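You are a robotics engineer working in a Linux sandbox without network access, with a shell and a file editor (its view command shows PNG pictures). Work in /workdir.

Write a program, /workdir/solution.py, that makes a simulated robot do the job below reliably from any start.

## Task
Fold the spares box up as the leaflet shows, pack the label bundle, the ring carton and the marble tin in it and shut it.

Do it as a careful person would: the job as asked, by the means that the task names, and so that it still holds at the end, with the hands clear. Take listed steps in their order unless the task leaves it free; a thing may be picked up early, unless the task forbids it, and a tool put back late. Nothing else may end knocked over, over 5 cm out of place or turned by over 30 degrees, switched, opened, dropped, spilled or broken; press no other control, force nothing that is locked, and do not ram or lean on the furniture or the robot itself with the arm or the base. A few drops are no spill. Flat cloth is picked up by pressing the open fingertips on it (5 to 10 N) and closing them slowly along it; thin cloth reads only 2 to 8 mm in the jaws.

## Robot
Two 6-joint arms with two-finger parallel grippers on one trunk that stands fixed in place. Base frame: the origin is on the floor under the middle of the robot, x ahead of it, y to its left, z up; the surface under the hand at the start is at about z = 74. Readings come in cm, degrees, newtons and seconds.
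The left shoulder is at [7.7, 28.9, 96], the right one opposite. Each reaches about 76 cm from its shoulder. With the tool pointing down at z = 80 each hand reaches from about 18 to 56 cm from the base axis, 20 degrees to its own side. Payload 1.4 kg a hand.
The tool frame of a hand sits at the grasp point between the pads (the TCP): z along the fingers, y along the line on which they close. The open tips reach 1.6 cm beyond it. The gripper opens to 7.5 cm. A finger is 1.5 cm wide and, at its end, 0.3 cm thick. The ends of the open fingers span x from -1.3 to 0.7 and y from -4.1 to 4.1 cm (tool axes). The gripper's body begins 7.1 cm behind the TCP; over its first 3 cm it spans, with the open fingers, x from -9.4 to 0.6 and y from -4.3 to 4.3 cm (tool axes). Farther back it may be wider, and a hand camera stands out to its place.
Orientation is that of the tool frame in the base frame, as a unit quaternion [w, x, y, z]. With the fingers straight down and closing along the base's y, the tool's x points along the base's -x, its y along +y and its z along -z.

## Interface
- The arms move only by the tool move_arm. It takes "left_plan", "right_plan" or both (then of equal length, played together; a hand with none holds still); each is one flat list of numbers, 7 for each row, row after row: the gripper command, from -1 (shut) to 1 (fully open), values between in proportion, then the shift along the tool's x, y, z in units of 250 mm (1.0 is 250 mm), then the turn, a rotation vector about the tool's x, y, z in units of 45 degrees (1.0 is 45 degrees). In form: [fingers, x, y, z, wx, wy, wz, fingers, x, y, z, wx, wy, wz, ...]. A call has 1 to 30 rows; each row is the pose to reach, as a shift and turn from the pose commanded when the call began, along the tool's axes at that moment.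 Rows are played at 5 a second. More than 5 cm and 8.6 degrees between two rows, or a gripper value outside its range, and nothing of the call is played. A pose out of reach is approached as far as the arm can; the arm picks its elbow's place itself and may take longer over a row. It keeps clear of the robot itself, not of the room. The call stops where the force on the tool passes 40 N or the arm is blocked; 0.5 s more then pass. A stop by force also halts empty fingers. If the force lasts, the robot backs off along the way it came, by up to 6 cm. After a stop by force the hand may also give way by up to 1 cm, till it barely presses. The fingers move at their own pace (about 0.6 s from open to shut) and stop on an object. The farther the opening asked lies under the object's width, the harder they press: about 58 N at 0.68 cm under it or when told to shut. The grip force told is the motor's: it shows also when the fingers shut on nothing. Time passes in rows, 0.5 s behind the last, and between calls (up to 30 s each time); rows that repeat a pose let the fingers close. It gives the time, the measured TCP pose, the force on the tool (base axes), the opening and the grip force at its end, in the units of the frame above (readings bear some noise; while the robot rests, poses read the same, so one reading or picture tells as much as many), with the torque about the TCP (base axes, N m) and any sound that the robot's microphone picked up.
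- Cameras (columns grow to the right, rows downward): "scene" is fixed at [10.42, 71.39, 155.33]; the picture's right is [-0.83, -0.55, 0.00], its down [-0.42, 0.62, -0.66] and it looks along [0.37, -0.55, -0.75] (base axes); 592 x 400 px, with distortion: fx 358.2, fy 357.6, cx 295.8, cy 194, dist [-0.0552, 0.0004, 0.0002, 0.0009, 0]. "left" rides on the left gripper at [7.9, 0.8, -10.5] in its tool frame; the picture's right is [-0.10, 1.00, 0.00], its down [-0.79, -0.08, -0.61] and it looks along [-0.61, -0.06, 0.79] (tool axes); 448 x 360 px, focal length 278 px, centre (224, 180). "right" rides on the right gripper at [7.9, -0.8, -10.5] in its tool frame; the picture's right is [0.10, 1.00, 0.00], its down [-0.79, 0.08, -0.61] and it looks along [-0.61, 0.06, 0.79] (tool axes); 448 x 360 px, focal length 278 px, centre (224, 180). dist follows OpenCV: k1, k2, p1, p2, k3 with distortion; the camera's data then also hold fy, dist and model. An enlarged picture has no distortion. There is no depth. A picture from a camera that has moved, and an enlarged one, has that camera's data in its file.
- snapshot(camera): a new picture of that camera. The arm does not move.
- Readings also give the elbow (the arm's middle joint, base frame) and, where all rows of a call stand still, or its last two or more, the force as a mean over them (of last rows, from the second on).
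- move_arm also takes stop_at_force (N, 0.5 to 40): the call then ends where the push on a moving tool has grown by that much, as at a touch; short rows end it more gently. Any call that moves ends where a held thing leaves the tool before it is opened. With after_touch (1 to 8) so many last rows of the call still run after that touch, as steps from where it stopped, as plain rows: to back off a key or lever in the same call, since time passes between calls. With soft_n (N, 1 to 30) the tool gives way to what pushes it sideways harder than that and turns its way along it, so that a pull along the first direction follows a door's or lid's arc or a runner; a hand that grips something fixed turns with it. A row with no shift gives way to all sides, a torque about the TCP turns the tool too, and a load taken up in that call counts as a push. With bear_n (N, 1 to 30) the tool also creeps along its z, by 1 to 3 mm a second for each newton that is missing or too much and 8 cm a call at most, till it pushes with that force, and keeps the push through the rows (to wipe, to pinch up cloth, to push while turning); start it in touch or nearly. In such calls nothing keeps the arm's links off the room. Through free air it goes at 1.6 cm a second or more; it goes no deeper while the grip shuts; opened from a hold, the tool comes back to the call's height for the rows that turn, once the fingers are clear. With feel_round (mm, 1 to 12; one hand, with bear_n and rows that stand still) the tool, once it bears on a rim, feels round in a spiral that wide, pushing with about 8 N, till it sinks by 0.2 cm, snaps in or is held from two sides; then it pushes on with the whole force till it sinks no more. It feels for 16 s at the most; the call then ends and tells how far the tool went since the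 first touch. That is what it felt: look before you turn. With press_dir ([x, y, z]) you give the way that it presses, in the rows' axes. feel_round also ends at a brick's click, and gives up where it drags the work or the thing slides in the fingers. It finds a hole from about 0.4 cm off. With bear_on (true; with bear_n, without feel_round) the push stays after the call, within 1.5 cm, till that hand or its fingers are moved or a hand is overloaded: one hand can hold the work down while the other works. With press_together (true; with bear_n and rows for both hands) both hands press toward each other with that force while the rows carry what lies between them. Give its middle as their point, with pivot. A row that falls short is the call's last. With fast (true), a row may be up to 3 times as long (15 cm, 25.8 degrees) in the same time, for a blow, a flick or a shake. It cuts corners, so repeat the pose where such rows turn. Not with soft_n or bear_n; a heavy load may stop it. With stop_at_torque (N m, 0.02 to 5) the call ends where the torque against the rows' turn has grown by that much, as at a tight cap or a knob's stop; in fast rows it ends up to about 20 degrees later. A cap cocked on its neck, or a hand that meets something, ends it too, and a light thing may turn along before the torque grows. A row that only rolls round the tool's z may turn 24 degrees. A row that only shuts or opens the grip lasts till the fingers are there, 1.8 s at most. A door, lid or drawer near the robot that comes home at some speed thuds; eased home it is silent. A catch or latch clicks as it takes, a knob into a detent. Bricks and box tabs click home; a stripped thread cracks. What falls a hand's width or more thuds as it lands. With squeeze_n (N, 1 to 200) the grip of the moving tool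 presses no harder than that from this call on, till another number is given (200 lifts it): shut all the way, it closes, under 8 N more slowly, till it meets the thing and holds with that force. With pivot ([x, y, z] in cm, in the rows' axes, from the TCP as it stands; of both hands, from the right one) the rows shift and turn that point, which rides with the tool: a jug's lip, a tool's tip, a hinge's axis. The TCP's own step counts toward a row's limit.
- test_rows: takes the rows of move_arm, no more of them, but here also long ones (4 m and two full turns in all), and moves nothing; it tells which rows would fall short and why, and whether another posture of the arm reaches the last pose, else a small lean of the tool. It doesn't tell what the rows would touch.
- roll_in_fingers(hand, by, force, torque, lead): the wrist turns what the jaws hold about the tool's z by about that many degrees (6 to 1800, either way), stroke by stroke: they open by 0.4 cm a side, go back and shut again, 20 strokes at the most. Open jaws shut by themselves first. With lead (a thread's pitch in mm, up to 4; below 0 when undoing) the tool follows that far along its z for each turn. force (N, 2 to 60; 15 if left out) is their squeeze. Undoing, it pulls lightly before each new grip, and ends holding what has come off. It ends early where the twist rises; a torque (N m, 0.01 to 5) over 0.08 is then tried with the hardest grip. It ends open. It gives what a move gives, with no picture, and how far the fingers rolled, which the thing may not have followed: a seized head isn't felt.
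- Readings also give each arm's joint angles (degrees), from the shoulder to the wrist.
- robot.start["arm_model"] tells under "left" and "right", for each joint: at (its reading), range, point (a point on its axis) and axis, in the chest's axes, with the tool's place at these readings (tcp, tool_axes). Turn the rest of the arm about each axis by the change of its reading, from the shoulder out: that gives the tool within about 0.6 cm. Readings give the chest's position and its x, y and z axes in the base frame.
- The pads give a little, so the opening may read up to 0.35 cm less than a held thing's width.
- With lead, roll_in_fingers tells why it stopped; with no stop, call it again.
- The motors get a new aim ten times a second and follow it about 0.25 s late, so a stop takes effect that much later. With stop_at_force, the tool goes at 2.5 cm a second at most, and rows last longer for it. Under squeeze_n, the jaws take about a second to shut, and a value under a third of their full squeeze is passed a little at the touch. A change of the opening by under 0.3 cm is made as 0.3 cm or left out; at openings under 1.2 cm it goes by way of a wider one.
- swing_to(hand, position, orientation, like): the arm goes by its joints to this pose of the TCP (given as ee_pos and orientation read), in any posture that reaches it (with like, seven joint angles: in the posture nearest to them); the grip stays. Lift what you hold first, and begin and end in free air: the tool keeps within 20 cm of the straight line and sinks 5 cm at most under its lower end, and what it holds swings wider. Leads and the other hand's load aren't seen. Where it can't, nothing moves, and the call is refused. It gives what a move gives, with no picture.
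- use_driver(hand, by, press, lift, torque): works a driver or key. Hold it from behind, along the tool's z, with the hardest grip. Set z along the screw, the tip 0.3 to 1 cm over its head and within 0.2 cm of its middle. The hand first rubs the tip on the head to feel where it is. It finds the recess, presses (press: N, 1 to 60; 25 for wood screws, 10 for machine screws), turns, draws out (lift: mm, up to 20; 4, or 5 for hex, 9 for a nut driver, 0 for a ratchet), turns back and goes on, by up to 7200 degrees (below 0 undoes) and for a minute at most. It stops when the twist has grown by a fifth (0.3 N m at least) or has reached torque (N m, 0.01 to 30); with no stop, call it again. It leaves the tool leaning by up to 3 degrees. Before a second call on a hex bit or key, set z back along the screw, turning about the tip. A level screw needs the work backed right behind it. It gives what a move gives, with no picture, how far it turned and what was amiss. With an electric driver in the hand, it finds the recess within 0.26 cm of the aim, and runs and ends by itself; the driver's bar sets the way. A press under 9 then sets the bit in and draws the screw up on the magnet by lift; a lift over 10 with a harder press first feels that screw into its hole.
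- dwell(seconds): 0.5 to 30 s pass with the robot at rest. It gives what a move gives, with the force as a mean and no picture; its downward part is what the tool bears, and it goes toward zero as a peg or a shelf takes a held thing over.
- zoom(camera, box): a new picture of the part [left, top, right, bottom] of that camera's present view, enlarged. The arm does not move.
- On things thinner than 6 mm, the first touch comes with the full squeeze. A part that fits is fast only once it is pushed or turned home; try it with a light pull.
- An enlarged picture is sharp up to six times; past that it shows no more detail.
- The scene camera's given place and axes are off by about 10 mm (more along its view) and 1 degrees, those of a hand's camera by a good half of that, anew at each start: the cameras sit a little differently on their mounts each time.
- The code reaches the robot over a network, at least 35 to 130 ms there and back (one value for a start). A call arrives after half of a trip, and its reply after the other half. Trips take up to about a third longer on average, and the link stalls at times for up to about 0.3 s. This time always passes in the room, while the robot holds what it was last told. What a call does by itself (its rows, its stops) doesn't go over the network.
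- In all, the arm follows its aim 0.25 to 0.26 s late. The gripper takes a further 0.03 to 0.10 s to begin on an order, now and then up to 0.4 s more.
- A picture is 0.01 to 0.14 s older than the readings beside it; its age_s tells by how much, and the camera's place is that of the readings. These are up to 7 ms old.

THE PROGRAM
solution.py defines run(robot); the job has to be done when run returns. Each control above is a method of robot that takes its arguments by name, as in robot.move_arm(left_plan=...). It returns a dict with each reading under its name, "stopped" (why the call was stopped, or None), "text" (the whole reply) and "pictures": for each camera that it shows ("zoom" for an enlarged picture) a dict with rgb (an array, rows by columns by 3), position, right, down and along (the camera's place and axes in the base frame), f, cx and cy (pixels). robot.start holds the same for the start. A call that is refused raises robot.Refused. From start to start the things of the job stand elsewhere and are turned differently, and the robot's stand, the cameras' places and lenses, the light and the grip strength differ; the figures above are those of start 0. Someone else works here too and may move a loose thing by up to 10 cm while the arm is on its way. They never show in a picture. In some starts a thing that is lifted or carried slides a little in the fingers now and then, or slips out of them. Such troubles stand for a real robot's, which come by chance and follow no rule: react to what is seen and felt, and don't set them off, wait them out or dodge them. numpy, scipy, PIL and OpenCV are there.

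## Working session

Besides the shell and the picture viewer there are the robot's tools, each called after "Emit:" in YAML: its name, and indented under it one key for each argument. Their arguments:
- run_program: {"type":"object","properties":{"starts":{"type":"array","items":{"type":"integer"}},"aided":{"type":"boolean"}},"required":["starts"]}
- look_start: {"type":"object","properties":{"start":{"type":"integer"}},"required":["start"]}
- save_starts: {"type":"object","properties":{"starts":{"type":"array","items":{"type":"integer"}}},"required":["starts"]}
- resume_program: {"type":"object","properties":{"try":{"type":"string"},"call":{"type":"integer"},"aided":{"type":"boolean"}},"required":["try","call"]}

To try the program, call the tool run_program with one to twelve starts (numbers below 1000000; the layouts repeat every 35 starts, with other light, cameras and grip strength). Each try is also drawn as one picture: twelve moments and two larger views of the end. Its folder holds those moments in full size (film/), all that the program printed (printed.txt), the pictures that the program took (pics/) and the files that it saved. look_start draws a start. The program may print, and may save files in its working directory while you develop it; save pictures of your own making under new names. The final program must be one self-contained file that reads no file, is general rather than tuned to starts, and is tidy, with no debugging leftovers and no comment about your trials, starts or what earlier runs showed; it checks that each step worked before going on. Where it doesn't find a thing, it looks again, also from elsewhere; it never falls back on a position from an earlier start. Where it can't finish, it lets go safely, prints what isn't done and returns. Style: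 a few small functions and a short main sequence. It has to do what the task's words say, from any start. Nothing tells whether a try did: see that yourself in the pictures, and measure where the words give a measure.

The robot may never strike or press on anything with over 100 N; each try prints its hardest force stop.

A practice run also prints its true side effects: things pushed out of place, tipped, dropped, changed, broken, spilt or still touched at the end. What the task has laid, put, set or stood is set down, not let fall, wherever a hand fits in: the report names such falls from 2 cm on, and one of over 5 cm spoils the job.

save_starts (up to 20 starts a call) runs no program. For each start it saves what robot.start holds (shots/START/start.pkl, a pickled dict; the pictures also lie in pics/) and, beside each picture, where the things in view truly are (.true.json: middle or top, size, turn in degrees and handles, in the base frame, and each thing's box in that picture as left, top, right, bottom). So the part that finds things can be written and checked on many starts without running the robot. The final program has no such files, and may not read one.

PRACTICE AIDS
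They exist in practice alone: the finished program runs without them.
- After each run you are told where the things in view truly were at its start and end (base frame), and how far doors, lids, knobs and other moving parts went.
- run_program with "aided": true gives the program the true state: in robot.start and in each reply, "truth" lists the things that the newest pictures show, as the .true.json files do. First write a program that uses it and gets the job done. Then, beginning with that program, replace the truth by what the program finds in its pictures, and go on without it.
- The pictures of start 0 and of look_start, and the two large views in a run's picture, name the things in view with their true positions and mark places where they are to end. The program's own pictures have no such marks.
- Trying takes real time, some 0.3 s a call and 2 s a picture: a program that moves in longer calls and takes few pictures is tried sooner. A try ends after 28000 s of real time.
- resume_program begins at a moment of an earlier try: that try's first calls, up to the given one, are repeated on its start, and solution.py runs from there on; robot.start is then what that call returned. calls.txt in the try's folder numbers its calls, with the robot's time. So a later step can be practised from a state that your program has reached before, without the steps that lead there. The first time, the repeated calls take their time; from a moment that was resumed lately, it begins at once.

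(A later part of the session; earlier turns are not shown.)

```bash
cd /workdir; ls; wc -l parts/*.py dev.py; cat solution.py; ls runs | tail -5
```

```text
__pycache__
brief.sh
build.sh
coll.py
core.py
dev.py
devlib.py
fitk.py
kin.py
last.sh
lay.py
mock.py
mont.py
my
parts
pics
plan.py
rect.py
rect2.py
runs
shots
solution.py
start0
t1.py
t10.py
t11.py
t12.py
t13.py
t14.py
t15.py
t16.py
t17.py
t18.py
t19.py
t2.py
t20.py
t21.py
t22.py
t23.py
t24.py
t25.py
t3.py
t4.py
t5.py
t6.py
t7.py
t8.py
t9.py
tmp
vis.py
  133 parts/1_geo.py
  260 parts/2_vis.py
  175 parts/3_ctl.py
  138 parts/4_cal.py
  104 parts/4z_survey.py
  314 parts/5_fold.py
  109 parts/6_lid.py
   72 parts/8_job.py
  118 dev.py
 1423 total
import sys; sys.path.insert(0,'/workdir')
from dev import *
core.measure_box=measure_cheat
@guard
def run(robot):
    if MOCK: b=fresh(robot); mockup(b); b.angles['flap']=48; raise_lid(b); survey(b,33); shut_lid(b); return
    b=load(robot,'runs/088_start12/ck_shifted.pkl',311)
    for a in (b.left,b.right): a.restart()
    b.stopped=True; b.recover(); survey(b,33)
    raise_lid(b); survey(b,33); save(b,'raised')
    if b.angles['back']>20: shut_lid(b); survey(b,18); save(b,'shut')
104_start12
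105_start12
106_start12
107_start12
108_start12
```

```bash
cd /workdir; cat parts/1_geo.py parts/2_vis.py
```

```text
"""Fold the spares box as its leaflet shows, pack the three things in it and shut it.

Lengths are in cm, angles in degrees, forces in N. The box frame has its origin under the middle
of the box's floor, x across the box and y toward the lid.
"""
from collections import namedtuple

import cv2
import numpy as np
from scipy.optimize import least_squares
from scipy.spatial.transform import Rotation

TABLE = 74.0
UP = np.array([0.0, 0.0, 1.0])


class Stuck(Exception):
    """A step of the job could not be done."""


# ---------------------------------------------------------------- frames

def turn(vector):
    """The rotation matrix of a rotation vector."""
    return Rotation.from_rotvec(np.radians(vector)).as_matrix()


def turned(matrix):
    """The rotation vector of a rotation matrix."""
    return np.degrees(Rotation.from_matrix(matrix).as_rotvec())


def heading(angle):
    return np.array([np.cos(np.radians(angle)), np.sin(np.radians(angle)), 0.0])


def bearing(vector):
    return np.degrees(np.arctan2(vector[1], vector[0]))


def wrap(angle):
    return (angle + 180) % 360 - 180


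class Frame:
    """A rigid motion; call it to map points."""

    def __init__(self, R=np.eye(3), t=(0, 0, 0)):
        self.R, self.t = np.asarray(R, float), np.asarray(t, float)

    def __call__(self, *point):
        return np.asarray(point[0] if len(point) == 1 else point, float) @ self.R.T + self.t

    def __matmul__(self, other):
        return Frame(self.R @ other.R, self(other.t))

    @property
    def inv(self):
        return Frame(self.R.T, -self.R.T @ self.t)

    @property
    def yaw(self):
        return bearing(self.R[:, 0])

    def toward(self, other, share):
        return Frame(self.R @ turn(share * turned(self.R.T @ other.R)), self.t + share * (other.t - self.t))


def on_table(x, y, yaw):
    return Frame(turn(yaw * UP), (x, y, TABLE))


def pointing(roll, lean=0.0, toward=0.0):
    """Fingers down with the tool's x along the bearing roll, their tips then swung toward a bearing."""
    return turn(lean * heading(toward - 90)) @ turn(roll * UP) @ np.diag([1.0, -1.0, -1.0])


# ---------------------------------------------------------------- the arms' geometry

SHOULDER = {"left": np.array([6.0, 30.0, 96.0]), "right": np.array([6.0, -30.0, 96.0])}
UPPER_ARM, FOREARM, WRIST, CRANK = 26.4, 25.22, 7.39, 13.76
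HAND = np.array([4.43, 0.0, 16.63])
LOWEST = np.array([-140, -88, 22, -88, -88, -118])
HIGHEST = np.array([140, 118, 175, 88, 88, 118])
HAND_CORNERS = np.array([(x, s * y, z) for s in (-1, 1) for x, y, z in (
    (0.6, 4, 1.6), (0.6, 6.2, -4), (-9.2, 6.2, -4), (-9.2, 6.2, -7), (0.6, 6.2, -7), (9.5, 2, -10.5))])
CHEST = (16.6, 88)


def joints_for(side, tool):
    """The joint angles that give a tool frame; a place out of reach gives a straight arm."""
    wrist = tool(-HAND) - SHOULDER[side]
    swing = bearing(wrist)
    out, along = heading(swing), tool.R[:, 2]
    pitch = np.arctan2(along @ out, along[2]) % (2 * np.pi)
    r, z = wrist @ out - 2.0 - WRIST * np.sin(pitch), wrist[2] - WRIST * np.cos(pitch)
    elbow = np.arccos(np.clip((r * r + z * z - UPPER_ARM ** 2 - FOREARM ** 2) / (2 * UPPER_ARM * FOREARM), -1, 1))
    lift = np.arctan2(r, z) - np.arctan2(FOREARM * np.sin(elbow), UPPER_ARM + FOREARM * np.cos(elbow))
    normal = out * np.cos(pitch) - UP * np.sin(pitch)
    roll = np.arctan2(np.cross(normal, tool.R[:, 0]) @ along, normal @ tool.R[:, 0])
    tilt = np.arcsin(np.clip(along @ heading(swing + 90), -1, 1))
    return np.degrees([0, lift, elbow, pitch - lift - elbow, tilt, roll]) + [swing, 0, CRANK, -CRANK, 0, 0]


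def chain(side, joints):
    """The tool frame at these joint angles, each joint's axis and a point on it."""
    out, across = heading(joints[0]), heading(joints[0] + 90)
    pitch, (tilt, roll) = sum(joints[1:4]), np.radians(joints[4:])

    def way(angle):
        return out * np.sin(np.radians(angle)) + UP * np.cos(np.radians(angle))

    links = [SHOULDER[side], 2.0 * out, UPPER_ARM * way(joints[1]), FOREARM * way(joints[1] + joints[2] - CRANK),
             WRIST * way(pitch), np.zeros(3)]
    points, normal = np.cumsum(links, axis=0), way(pitch + 90)
    z = way(pitch) * np.cos(tilt) + across * np.sin(tilt)
    x = normal * np.cos(roll) + np.cross(z, normal) * np.sin(roll)
    R = np.column_stack([x, np.cross(z, x), z])
    return Frame(R, points[-1] + R @ HAND), np.array([UP, across, across, across, -normal, z]), points


def leeway(side, tool):
    """How far the joints stay from their limits at this tool frame."""
    joints = joints_for(side, tool)
    return min(np.min(joints - LOWEST), np.min(HIGHEST - joints))


def clear_of_chest(tool):
    """The tool frame, moved forward as far as the robot needs to keep the hand off its chest."""
    corners = tool(HAND_CORNERS)
    return Frame(t=(np.max(CHEST[0] - corners[corners[:, 2] < CHEST[1], 0], initial=0), 0, 0)) @ tool


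# ---------------------------------------------------------------- the box's shape

CARD = 0.27
Panel = namedtuple("Panel", "parent hinge axis corners")


def both(corners):
    """Complete the corners of a panel that is symmetric about the box's middle line."""
    return corners + [(-x, y) for x, y in reversed(corners)]


def box_panels():
    """The blank's panels in flat box coordinates, each after its parent; -1 is the near side."""
    panels = {
        "floor": Panel(None, (0, 0), (1, 0), both([(10.15, -7.9), (10.15, 7.9)])),
        "front": Panel("floor", (0, -7.9), (-1, 0), both([(10.2, -13.23), (10.2, -7.9)])),
        "top": Panel("front", (0, -13.23), (-1, 0), both([(9.95, -13.92), (9.95, -13.23)])),
        "inner": Panel("top", (0, -13.92), (-1, 0), both(
            [(3.9, -19.1), (4.1, -19.4), (7.1, -19.4), (7.3, -19.1), (9.7, -19.1), (9.93, -13.92)])),
        "back": Panel("floor", (0, 7.9), (1, 0), both([(10.1, 7.9), (10.1, 13.19)])),
        "lid": Panel("back", (0, 13.19), (1, 0), both([(9.7, 13.19), (9.7, 27.92)])),
        "flap": Panel("lid", (0, 27.92), (1, 0), both([(9.3, 27.92), (8.3, 32.35)])),
    }
    ear = [(10.4, 7.57), (15.3, 7.57), (15.3, 11.5), (14.3, 13.45), (10.4, 13.45)]
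    wing = [(9.7, 13.7), (11.3, 14.6), (12.8, 16.3), (14.15, 18.6), (14.15, 25.4), (9.7, 27.2)]
    for s in (-1, 1):
        side = [(10.15, -7.57), (15.45, -7.57), (15.45, 7.57), (10.15, 7.57)]
        panels["side", s] = Panel("floor", (s * 10.15, 0), (0, -s), [(s * x, y) for x, y in side][::s])
        panels["wing", s] = Panel("lid", (s * 9.7, 0), (0, -s), [(s * x, y) for x, y in wing][::s])
        for e in (-1, 1):
            panels["ear", s, e] = Panel(("side", s), (0, e * 7.57), (e, 0), [(s * x, e * y) for x, y in ear][::s * e])
    return panels


PANELS = box_panels()


def folded(angles):
    """For each panel, the frame that takes its flat coordinates to where these hinge angles put it."""
    frames = {None: Frame()}
    turns = turn([angles.get(name, 0) * np.array([*panel.axis, 0.0]) for name, panel in PANELS.items()])
    for (name, panel), R in zip(PANELS.items(), turns):
        pivot = np.array([*panel.hinge, CARD / 2])
        frames[name] = frames[panel.parent] @ Frame(R, pivot - R @ pivot)
    return np.array([frames[name].R for name in PANELS]), np.array([frames[name].t for name in PANELS])


def bounds(corners):
    """The eight lines (outward normal, offset) that bound a panel, taken as convex."""
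    hull = cv2.convexHull(np.float32(corners))[:, 0]
    sides = np.roll(hull, -1, axis=0) - hull
    outward = np.c_[sides[:, 1], -sides[:, 0]] / np.linalg.norm(sides, axis=1)[:, None]
    return np.resize(np.c_[outward, (hull * outward).sum(1)], (8, 3)).T


BOUNDS = np.array([bounds(panel.corners) for panel in PANELS.values()])


def within(points, margin=0.0):
    """For each panel, which flat points lie in it when it is grown by a margin."""
    return (points[..., :2] @ BOUNDS[:, :2] - BOUNDS[:, 2:]).max(-1) < margin


def panel_edges(step=0.5):
    """Points along the cut edges and creases: their panel, the panel beyond (-1 for none), flat place and outward normal."""
    found = []
    for number, panel in enumerate(PANELS.values()):
        corners = np.array(panel.corners)
        for a, b in zip(corners, np.roll(corners, -1, axis=0)):
            length = np.linalg.norm(b - a)
            count, normal = round(length / step), np.array([b[1] - a[1], a[0] - b[0]]) / length
            found += [(number, *(a + (b - a) * (k + 0.5) / count), CARD / 2, *normal, 0) for k in range(count if length > 0.5 else 0)]
    owners, points, normals = np.array(found)[:, 0].astype(int), np.array(found)[:, 1:4], np.array(found)[:, 4:]
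    beyond = within(points + 0.05 * normals) & (np.arange(len(PANELS))[:, None] != owners)
    beyond = np.where(beyond.any(0), beyond.argmax(0), -1)
    return [part[beyond < owners] for part in (owners, beyond, points, normals)]


EDGE_PANEL, EDGE_BEYOND, EDGE_POINT, EDGE_NORMAL = panel_edges()


def place_points(frames, owners, points):
    return np.einsum("nij,nj->ni", frames[0][owners], points) + frames[1][owners]


def from_panels(frames, point):
    """A point of the box frame in each panel's flat coordinates."""
    return np.einsum("pji,pj->pi", frames[0], point - frames[1])


def card_depth(frames, eye, points, margin=0.0):
    """Where rays from the eye through points first meet the card: 1 is at the point, infinity nowhere."""
    start, rays = from_panels(frames, eye)[:, None], (points - eye) @ frames[0]
    share = (CARD / 2 - start[..., 2]) / np.where(abs(rays[..., 2]) < 1e-6, 1e-6, rays[..., 2])
    return np.where((share > 0) & within(start + share[..., None] * rays, margin), share, np.inf).min(0)


# ---------------------------------------------------------------- pictures

def stated_camera(picture):
    return Frame(np.column_stack([picture["right"], picture["down"], picture["along"]]), picture["position"])


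def pixels(picture, points):
    """Where points, given in the camera's frame, show in its picture."""
    x, y = (points[..., k] / np.maximum(points[..., 2], 0.1) for k in (0, 1))
    if "dist" in picture:
        k1, k2, p1, p2, k3 = picture["dist"]
        r = np.minimum(x * x + y * y, 2)
        gain = 1 + r * (k1 + r * (k2 + r * k3))
        x, y = x * gain + 2 * p1 * x * y + p2 * (r + 2 * x * x), y * gain + p1 * (r + 2 * y * y) + 2 * p2 * x * y
    return np.stack([picture["f"] * x + picture["cx"], picture.get("fy", picture["f"]) * y + picture["cy"]], -1)


def sample(image, at, border=cv2.BORDER_CONSTANT):
    at = at.astype(np.float32)
    return cv2.remap(image, at[..., 0], at[..., 1], cv2.INTER_LINEAR, borderMode=border)


def brightness(picture):
    """The picture's log brightness, less its greyness, so that the card stands out from whatever lies behind it."""
    rgb = cv2.GaussianBlur(picture["rgb"].astype(np.float32), (0, 0), 0.8)
    return np.log(np.maximum(rgb[..., 0] + 0.5 * rgb[..., 1] - 0.8 * rgb[..., 2], 0) + 8)


def brown_parts(picture):
    """Where the picture is brown, as card and table are, and not grey, as the robot is."""
    rgb = cv2.GaussianBlur(picture["rgb"].astype(np.float32), (0, 0), 0.8) + 4
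    return cv2.erode(np.float32((rgb[..., 0] - rgb[..., 2]) / (rgb[..., 0] + rgb[..., 2]) > 0.13), np.ones((3, 3)))


FINGER_HULL = np.array([(x, y, z) for x, z, thick in ((0.7, 1.7, 0.5), (-1.3, 1.7, 0.5), (0.7, -5.5, 2.5), (-9.6, -5.5, 2.5))
                        for y in (0, thick)])


def past_fingers(picture, mount, width):
    """Where a hand's picture isn't taken up by the hand itself."""
    clear = np.ones(picture["rgb"].shape[:2], np.float32)
    clear[int(0.75 * len(clear)):] = 0
    for s in (-1, 1):
        corners = pixels(picture, mount.inv((FINGER_HULL + (0, width / 2, 0)) * (1, s, 1)))
        cv2.fillConvexPoly(clear, cv2.convexHull(np.int32(corners)), 0)
    return cv2.erode(clear, np.ones((11, 11)))


def slopes(light, usable, blur, floor):
    """The direction in which the brightness grows, weakened where it hardly changes."""
    slope = np.dstack(np.gradient(cv2.GaussianBlur(light, (0, 0), blur)))
    return (slope * (usable / (np.linalg.norm(slope, axis=-1) + floor))[..., None]).astype(np.float32)


def rim(frames, eye):
    """The cut edges that the eye sees against the table: their panels, flat points and flat outward normals."""
    eyes = from_panels(frames, eye)[EDGE_PANEL] - EDGE_POINT
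    facing = np.sign(eyes[:, 2]) * np.where((eyes * EDGE_NORMAL).sum(1) > 0, -1, 1)
    points = EDGE_POINT + np.outer(facing, UP) * CARD / 2
    free = np.isinf(card_depth(frames, eye, place_points(frames, EDGE_PANEL, EDGE_POINT + 0.45 * EDGE_NORMAL)))
    return EDGE_PANEL[free], points[free], EDGE_NORMAL[free]


def search_blank(picture, camera):
    """The place of the flat blank that fits the picture best, and how well (0 to 1)."""
    scale, half = 1.5, 57
    x, y = np.meshgrid(np.arange(-10, 100, 1 / scale), np.arange(-45, 75, 1 / scale), indexing="ij")
    at = pixels(picture, camera.inv(np.dstack([x, y, np.full_like(x, TABLE)])))
    slope = slopes(sample(brightness(picture), at, cv2.BORDER_REPLICATE), sample(brown_parts(picture), at), 0.8, 0.06)
    _, points, normals = rim(folded({}), 100 * UP)
    found = []
    for yaw in range(-180, 180, 3):
        stencil, R = np.zeros((2 * half + 1, 2 * half + 1, 2), np.float32), turn(yaw * UP)
        cells = np.round(points @ R.T * scale).astype(int) + half
        np.add.at(stencil, (cells[:, 0], cells[:, 1]), -(normals @ R.T)[:, :2])
        score = sum(cv2.filter2D(slope[..., k], -1, stencil[..., k], borderType=cv2.BORDER_CONSTANT) for k in (0, 1))
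        found.append((score.max() / len(points), x.flat[score.argmax()], y.flat[score.argmax()], yaw))
    score, *place = max(found)
    return on_table(*place), score


def nudged(frame, change):
    return Frame(turn(change[3:6]) @ frame.R, frame.t + change[:3])


def in_picture(picture, camera, frames, edges):
    """Pixels of edge points and the outward normals there."""
    owners, points, normals = edges
    at, on, out = (pixels(picture, camera.inv(place_points(frames, owners, points + 0.1 * shift)))
                   for shift in (0, np.cross(UP, normals), normals))
    across = (on - at)[:, ::-1] * (1, -1)
    across /= np.linalg.norm(across, axis=1, keepdims=True) + 1e-9
    return at, across * np.sign(((out - at) * across).sum(1))[:, None]


def edge_offsets(light, clear, at, across, reach):
    """How far along each normal the picture falls from bright to dark, and where it clearly does."""
    steps = np.arange(-reach - 2, reach + 2.1, 0.5)
    lines = at[:, None] + steps[:, None] * across[:, None]
    values, usable, steps = sample(light, lines), sample(clear, lines) > 0.9, steps[2:-2]
    fall = np.where(usable[:, :-4] & usable[:, 4:], values[:, :-4] - values[:, 4:], 0)
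    best = (fall * (1 - 0.5 * (steps / (reach + 1)) ** 2))[:, 1:-1].argmax(1) + 1
    a, b, c = (fall[np.arange(len(best)), best + k] for k in (-1, 0, 1))
    return steps[best] + 0.25 * np.clip((a - c) / np.minimum(a - 2 * b + c, -1e-6), -2, 2), (b > 0.07) & (a > 0) & (c > 0)


def aim_camera(picture, camera, sweep=10):
    """Turn a roughly known camera (box frame) till the flat blank's outline lies on the picture's edges."""
    slope = slopes(brightness(picture), picture["clear"], 3, 0.02)[..., ::-1].copy()
    frames = folded({})
    edges = [part[::2] for part in rim(frames, camera.t)]
    swings = [(i, j) for i in range(-sweep, sweep + 1) for j in range(-sweep, sweep + 1)]
    found = []
    for twist in range(-8, 9, 2):
        R = camera.R @ turn([(i, j, twist) for i, j in swings])
        across = in_picture(picture, Frame(camera.R @ turn(twist * UP), camera.t), frames, edges)[1]
        score = -(sample(slope, pixels(picture, (edges[1] - camera.t) @ R)) * across).sum((1, 2))
        found.append((score.max(), R[score.argmax()]))
    return Frame(max(found, key=lambda item: item[0])[1], camera.t)


def fit_edges(picture, model, spread, reaches):
    """Fit the numbers that model turns into (camera in the box frame, panel frames) to the picture's edges.

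    They are expected near zero, within spread. Gives them, their information matrix and the matched points' panels.
    """
    light, x, prior = brightness(picture), np.zeros(len(spread)), np.diag(1.0 / np.square(spread))
    for reach in reaches:
        camera, frames = model(x)
        edges = rim(frames, camera.t)
        at, across = in_picture(picture, camera, frames, edges)
        offset, clear = edge_offsets(light, picture["clear"], at, across, reach)
        owners, points, target, across = edges[0][clear], edges[1][clear], ((at * across).sum(1) + offset)[clear], across[clear]

        def miss(x):
            camera, frames = model(x)
            return (pixels(picture, camera.inv(place_points(frames, owners, points))) * across).sum(1) - target

        error = miss(x)
        slope = np.array([(miss(x + 0.01 * step) - error) / 0.01 for step in np.eye(len(x))]).T
        change = np.zeros(len(x))
        for _ in range(5):
            weight = 0.25 / (1 + ((error + slope @ change) / (reach / 3)) ** 2) ** 2
            information = (slope.T * weight) @ slope
            change = -np.linalg.solve(information + prior, (slope.T * weight) @ error + prior @ x)
        x = x + change
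    return x, information, owners[abs(miss(x)) < 1.5]


def fingertip_pixels(pictures):
    """Where the two open fingertips show: they stay grey while the brown ground behind them changes."""
    rgb = np.array([picture["rgb"] for picture in pictures], np.float32)
    tint = cv2.GaussianBlur(np.percentile(rgb[..., 0] - rgb[..., 2], 70, axis=0), (0, 0), 0.7)
    tips = []
    for columns in (slice(85, 205), slice(240, 360)):
        part = tint[95:215, columns]
        grey = part < (np.median(part[:15]) + np.percentile(part, 3)) / 2.4
        labels = cv2.connectedComponents(grey.astype(np.uint8))[1]
        rows, cols = np.nonzero(labels == np.bincount(labels[-1][labels[-1] > 0]).argmax())
        tips.append((cols[rows < rows.min() + 5].mean() + columns.start, rows.min() + 95))
    return np.array(tips)
```

```bash
cd /workdir; cat parts/3_ctl.py parts/4z_survey.py
```

```text
# ---------------------------------------------------------------- moving the arms

OPEN = 7.5
TIP = 1.6
MOST_GIVE = 11.8
STIFFNESS = np.array([80.0, 80.0, 80.0, 12.0, 10.0, 10.0])
FLAW_SPREAD = np.array([2, 2, 2, 3.5, 3, 3] + [0.7] * 3 + [0.6] * 3 + [1.2, 1.2, 0.5, 0.4])
Way = namedtuple("Way", "tool width push step", defaults=[np.zeros(3), 1.0])


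def way(point, R, width=OPEN, finger=0, push=(0, 0, 0), step=2.5):
    """A waypoint with a fingertip (finger -1 or 1 along the tool's y; 0 for their middle) at a point.

    There the hand is to push with the given force; it gets there in rows of step cm.
    """
    return Way(Frame(R, point - R @ (0, finger * width / 2, TIP)), width, np.asarray(push, float), step)


def pose_in(reply, side):
    w, x, y, z = reply[side + "_orientation"]
    return Frame(Rotation.from_quat([x, y, z, w]).as_matrix(), reply[side + "_ee_pos"])


def outreach(joints):
    return (UPPER_ARM * np.sin(np.radians(joints[1])) + FOREARM * np.sin(np.radians(joints[1] + joints[2] - CRANK))) / 40


def bent(joints, flaws):
    """How far the true joint angles lie from their readings."""
    return flaws[:6] + np.eye(6)[1] * (0.9 + flaws[15]) * outreach(joints)


def true_tool(side, joints, flaws):
    return Frame(t=flaws[12:15]) @ chain(side, joints + bent(joints, flaws))[0]


class Arm:
    """One arm: its readings, its commanded pose and the flaws that set the true hand apart from the readings.

    The flaws are six joint offsets, the camera's shift and turn on its mount, the arm's shift and its sag.
    """

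    def __init__(self, side, start):
        self.side, self.flaws, self.slack = side, np.zeros(len(FLAW_SPREAD)), np.zeros(6)
        self.mount = pose_in(start, side).inv @ stated_camera(start["pictures"][side])
        self.read(start)
        self.restart()

    def read(self, reply):
        self.joints = joints_for(self.side, pose_in(reply, self.side))
        self.width, self.force = reply[self.side + "_gripper_width"], np.array(reply[self.side + "_force"])
        self.holding = reply[self.side + "_grasp_force"] > 2.5 and self.width > 0.12

    def restart(self):
        """Take the present pose as the commanded one."""
        self.command = chain(self.side, self.joints)[0]
        self.goal = Way(self.tool, self.width, np.zeros(3), 1.0)

    @property
    def tool(self):
        return true_tool(self.side, self.joints, self.flaws)

    @property
    def camera(self):
        return self.tool @ nudged(self.mount, self.flaws[6:12])

    def tip(self, finger=0):
        return self.tool(0, finger * self.width / 2, TIP)

    def unwound(self, route):
        """The route with a waypoint halfway through each big turn, so that the wrist goes the way round that it can."""
        ways = []
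        for start, goal in zip([self.goal, *route], route):
            if np.linalg.norm(turned(start.tool.R.T @ goal.tool.R)) > 100:
                halfway = chain(self.side, (joints_for(self.side, start.tool) + joints_for(self.side, goal.tool)) / 2)[0]
                ways.append(goal._replace(tool=Frame(halfway.R, (start.tool.t + goal.tool.t) / 2)))
            ways.append(goal)
        return ways

    def counts(self, route):
        """The number of rows for each leg of a route."""
        legs = [(start.tool.inv @ goal.tool, goal.step) for start, goal in zip([self.goal, *route], route)]
        return [int(max(np.linalg.norm(leg.t), np.linalg.norm(turned(leg.R)) / 2.7) / step) + 1 for leg, step in legs]

    def rows(self, route, counts):
        """Commanded poses that lead along the route, with the joints' friction and give allowed for."""
        rows, reached = [(self.command, self.goal.width)], self.joints
        for goal, count in zip(route, counts):
            start, self.goal = self.goal, goal
            for share in np.arange(1, count + 1) / count:
                joints = joints_for(self.side, Frame(t=-self.flaws[12:15]) @ start.tool.toward(goal.tool, share))
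                joints -= bent(joints, self.flaws)
                self.slack, reached = np.clip(self.slack + (joints - reached) / 0.2, -1, 1), joints
                tool, axes, points = chain(self.side, joints)
                torques = np.cross(axes, tool(0, 0, TIP) - points) @ (start.push + share * (goal.push - start.push)) / 100
                friction = np.array([0.25, 0.3 + 1.1 * outreach(joints), 0.75, 0.8, 0.8, 0.9])
                give = np.degrees(torques / STIFFNESS)
                give *= MOST_GIVE / max(MOST_GIVE, *abs(give), np.linalg.norm(chain(self.side, joints + give)[0].t - tool.t))
                aim = joints + self.slack * friction + give
                aim, last = clear_of_chest(chain(self.side, np.clip(aim, LOWEST + 1, HIGHEST - 1))[0]), rows[-1][0]
                parts = int(max(np.linalg.norm(aim.t - last.t) / 4.9, np.linalg.norm(turned(last.R.T @ aim.R)) / 8.5)) + 1
                rows += [(last.toward(aim, k / parts), start.width + share * (goal.width - start.width))
                         for k in range(1, parts + 1)]
        return rows[1:]

    def plan(self, rows):
        numbers = []
        for pose, width in rows:
            step = self.command.inv @ pose
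            numbers += [np.clip(2 * width / OPEN - 1, -1, 1), *step.t / 25, *turned(step.R) / 45]
        self.command = rows[-1][0]
        return [float(number) for number in numbers]


class Bench:
    """The robot, with what is known of the box: its place and its hinge angles."""

    def __init__(self, robot):
        self.robot, self.box, self.angles, self.stopped = robot, None, {}, False
        self.left, self.right = Arm("left", robot.start), Arm("right", robot.start)

    def take(self, reply):
        for arm in (self.left, self.right):
            arm.read(reply)
        return reply

    def move(self, arm, *route, **options):
        return self.move_both({arm: arm.unwound(route)}, **options)

    def move_both(self, routes, in_step=False, **options):
        counts = {arm: arm.counts(route) for arm, route in routes.items()}
        rows = {arm: arm.rows(route, np.max(list(counts.values()), 0) if in_step else counts[arm])
                for arm, route in routes.items()}
        count, told = max(map(len, rows.values())), ""
        for first in range(0, count, 30):
            plans = {arm.side + "_plan": arm.plan((own + own[-1:] * count)[first:min(first + 30, count)])
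                     for arm, own in rows.items()}
            reply = self.take(self.robot.move_arm(**plans, **options))
            if reply["stopped"] or "short by" in reply["text"]:
                for arm in (self.left, self.right):
                    arm.restart()
                self.stopped = True
                raise Stuck(reply["stopped"] or "a pose was out of reach")
            told += reply["text"]
        return told

    def release(self, arm):
        """Open the fingers a little if they hold something."""
        if arm.holding:
            self.move(arm, *[Way(arm.tool, min(arm.width + 2.5, OPEN))] * 4)

    def recover(self):
        """After a stop the robot's aim is known only roughly: lift the hands and give it a new one."""
        if self.stopped:
            arms, self.stopped = (self.left, self.right), False
            for arm in arms:
                self.release(arm)
            self.move_both({arm: [Way(Frame(t=max(TABLE + 12 - arm.tip()[2], 0) * UP) @ arm.tool, arm.width)] for arm in arms})
            for arm in arms:
                arm.restart()
                x, y, z, w = Rotation.from_matrix(arm.command.R).as_quat()
                self.take(self.robot.swing_to(hand=arm.side, position=arm.command.t.tolist(), orientation=[w, x, y, z]))

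    def wait(self, seconds):
        return self.take(self.robot.dwell(seconds=seconds))

    def picture(self, camera):
        return self.robot.snapshot(camera=camera)["pictures"][camera]

    def look(self, arm):
        """A picture from a hand's camera, with that camera's true frame and the part that the hand leaves clear."""
        picture = self.picture(arm.side)
        return dict(picture, camera=arm.camera, clear=past_fingers(picture, arm.tool.inv @ arm.camera, arm.width))


# ---------------------------------------------------------------- measuring the half-folded box

class View:
    """A hand's picture as maps of how strong its edges are and which way they run, blurred more and less."""

    def __init__(self, picture):
        light = np.log(cv2.GaussianBlur(picture["rgb"].astype(np.float32), (0, 0), 0.9) + 12)
        down, across = np.gradient(light, axis=(0, 1))
        doubled = ((across + 1j * down) ** 2).mean(-1)
        doubled *= picture["clear"] / (abs(doubled) + 0.035 ** 2)
        self.picture, self.camera = picture, picture["camera"]
        self.maps = {blur: cv2.GaussianBlur(np.float32(np.dstack([doubled.real, doubled.imag])), (0, 0), blur) * max(1, blur / 2)
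                     for blur in (1.2, 4)}

    def expected_edges(self, box, angles, frames):
        """Short pieces (from, to; box frame) of the edges that this view should show, and their weights."""
        eye = box.inv(self.camera.t)
        points, ahead = (place_points(frames, EDGE_PANEL, EDGE_POINT + k * np.cross(UP, EDGE_NORMAL)) for k in (0, 0.5))
        inside, bends = from_panels(frames, eye)[:, 2] > 0, np.array([angles.get(name, 0) for name in PANELS])
        creases = np.interp(bends[EDGE_PANEL], (15, 45), (0, 1)) * np.where(inside[EDGE_PANEL] & inside[EDGE_BEYOND], 0, 1)
        weights = np.where(EDGE_BEYOND < 0, 1, creases) * (card_depth(frames, eye, points, -0.1) > 0.993)
        return points[weights > 0], ahead[weights > 0], weights[weights > 0]

    def support(self, edges, R, t, blur):
        """How many pixels of these edges the picture shows, for each place (R, t) of the box."""
        R, t = self.camera.R.T @ R, self.camera.inv(t)
        at, ahead = (pixels(self.picture, part @ R.swapaxes(-1, -2) + t[:, None]) for part in edges[:2])
        run, seen = (ahead - at) @ (1, 1j), sample(self.maps[blur], at) @ (1, 1j)
        return (-(seen * run.conj() ** 2).real / (abs(run) + 1e-9)) @ edges[2]


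class Fit:
    """A guess at the box's place and hinge angles, to be improved against views of it."""

    def __init__(self, views, box, angles):
        self.views, self.box, self.angles = views, box, dict(angles)

    def score(self, angles, blur, places=None):
        frames, places = folded(angles), places or (self.box.R[None], self.box.t[None])
        return sum(view.support(view.expected_edges(self.box, angles, frames), *places, blur) for view in self.views)

    def shift(self, reach, twist, count, blur):
        grid = np.stack(np.meshgrid(*[np.linspace(-1, 1, count)] * 2, np.linspace(-1, 1, count // 2 | 1)), -1).reshape(-1, 3)
        R, t = turn(np.outer(twist * grid[:, 2], UP)) @ self.box.R, self.box.t + grid * (reach, reach, 0)
        best = np.argmax(self.score(self.angles, blur, (R, t)) * (1 - 0.1 * (blur > 2) * np.linalg.norm(grid, axis=1)))
        self.box = Frame(R[best], t[best])

    def aim(self):
        """Let each camera turn a little, as its place is known only roughly."""
        swings = np.array([(i, j, 0) for i in range(-4, 5) for j in range(-4, 5)]) * 0.3
        for view in self.views:
            edges, stated = view.expected_edges(self.box, self.angles, folded(self.angles)), view.picture["camera"]
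            view.camera, turns = stated, stated.R @ turn(swings) @ stated.R.T
            scores = view.support(edges, turns @ self.box.R, turns @ (self.box.t - stated.t) + stated.t, 1.2)
            view.camera = Frame(turns[np.argmax(scores * (1 - 0.1 * (swings ** 2).sum(1)))].T @ stated.R, stated.t)

    def bend(self, name, changes, blur, counter=None):
        """Try these changes of a hinge's angle; with counter, the next hinge goes the other way."""
        guesses = [{**self.angles, name: self.angles.get(name, 0) + change,
                    **({counter: self.angles.get(counter, 0) - change} if counter else {})} for change in changes]
        guesses = [guess for guess in guesses if all(-30 < angle < 140 for angle in guess.values())]
        self.angles = max(guesses, key=lambda guess: self.score(guess, blur)[0] - 0.15 * min(20, abs(guess[name] - self.angles.get(name, 0))))

    def improve(self, worked, loose, reach):
        self.shift(reach, 2.5 * reach, int(3.4 * reach) | 1, 4)
        self.shift(0.6, 2, 7, 1.2)
        for name in worked:
            self.bend(name, np.arange(-120, 121, 4), 4)
        for changes, blur in ((np.arange(-15, 16, 3), 4), (np.arange(-4, 4.1, 1), 1.2)):
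            for name in loose:
                self.bend(name, changes, blur)
                if name in CHAINS and name in worked:
                    self.bend(name, 2 * changes, blur, CHAINS[name])
            self.shift(0.45, 1, 7, 1.2)
            self.aim()
        return self.score(self.angles, 1.2)[0]


CHAINS = {"front": "top", "top": "inner", "back": "lid"}


def measure_box(bench, pictures, expected):
    """Update the box's place and hinge angles; the hinges in expected have been worked on and may stand anyhow."""
    loose = [name for name in PANELS if name in expected or (abs(bench.angles.get(name, 0)) > 3 and name not in bench.locked)]
    fits = [Fit([View(picture) for picture in pictures], bench.box, {**bench.angles, **guess}) for guess in ({}, expected)[:1 + bool(expected)]]
    scores = [fit.improve(expected, loose, 4) for fit in fits]
    best = fits[int(np.argmax(scores))]
    bench.box, bench.angles = best.box, best.angles
    return best


def look_down(bench, arm, y):
    """The waypoint from which a hand's camera looks down on the box, from beyond its own end."""
    point, s = bench.box(0, y, 17), 1 if arm.side == "left" else -1
    return way(point, reaching(arm, point, bench.box.yaw + 180 - 80 * s, bearing(bench.box(6, y - 10 * s, 0) - point) if s > 0 else None, 16), 0, step=3)


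def survey(bench, y=18, expected={}):
    """Look at the box with both hands' cameras, and update its place and hinge angles."""
    views = {bench.left: y, bench.right: -14} if y else {bench.right: -14}
    bench.move_both({arm: arm.unwound([look_down(bench, arm, y)]) for arm, y in views.items()})
    measure_box(bench, [bench.look(arm) for arm in views], expected)
```

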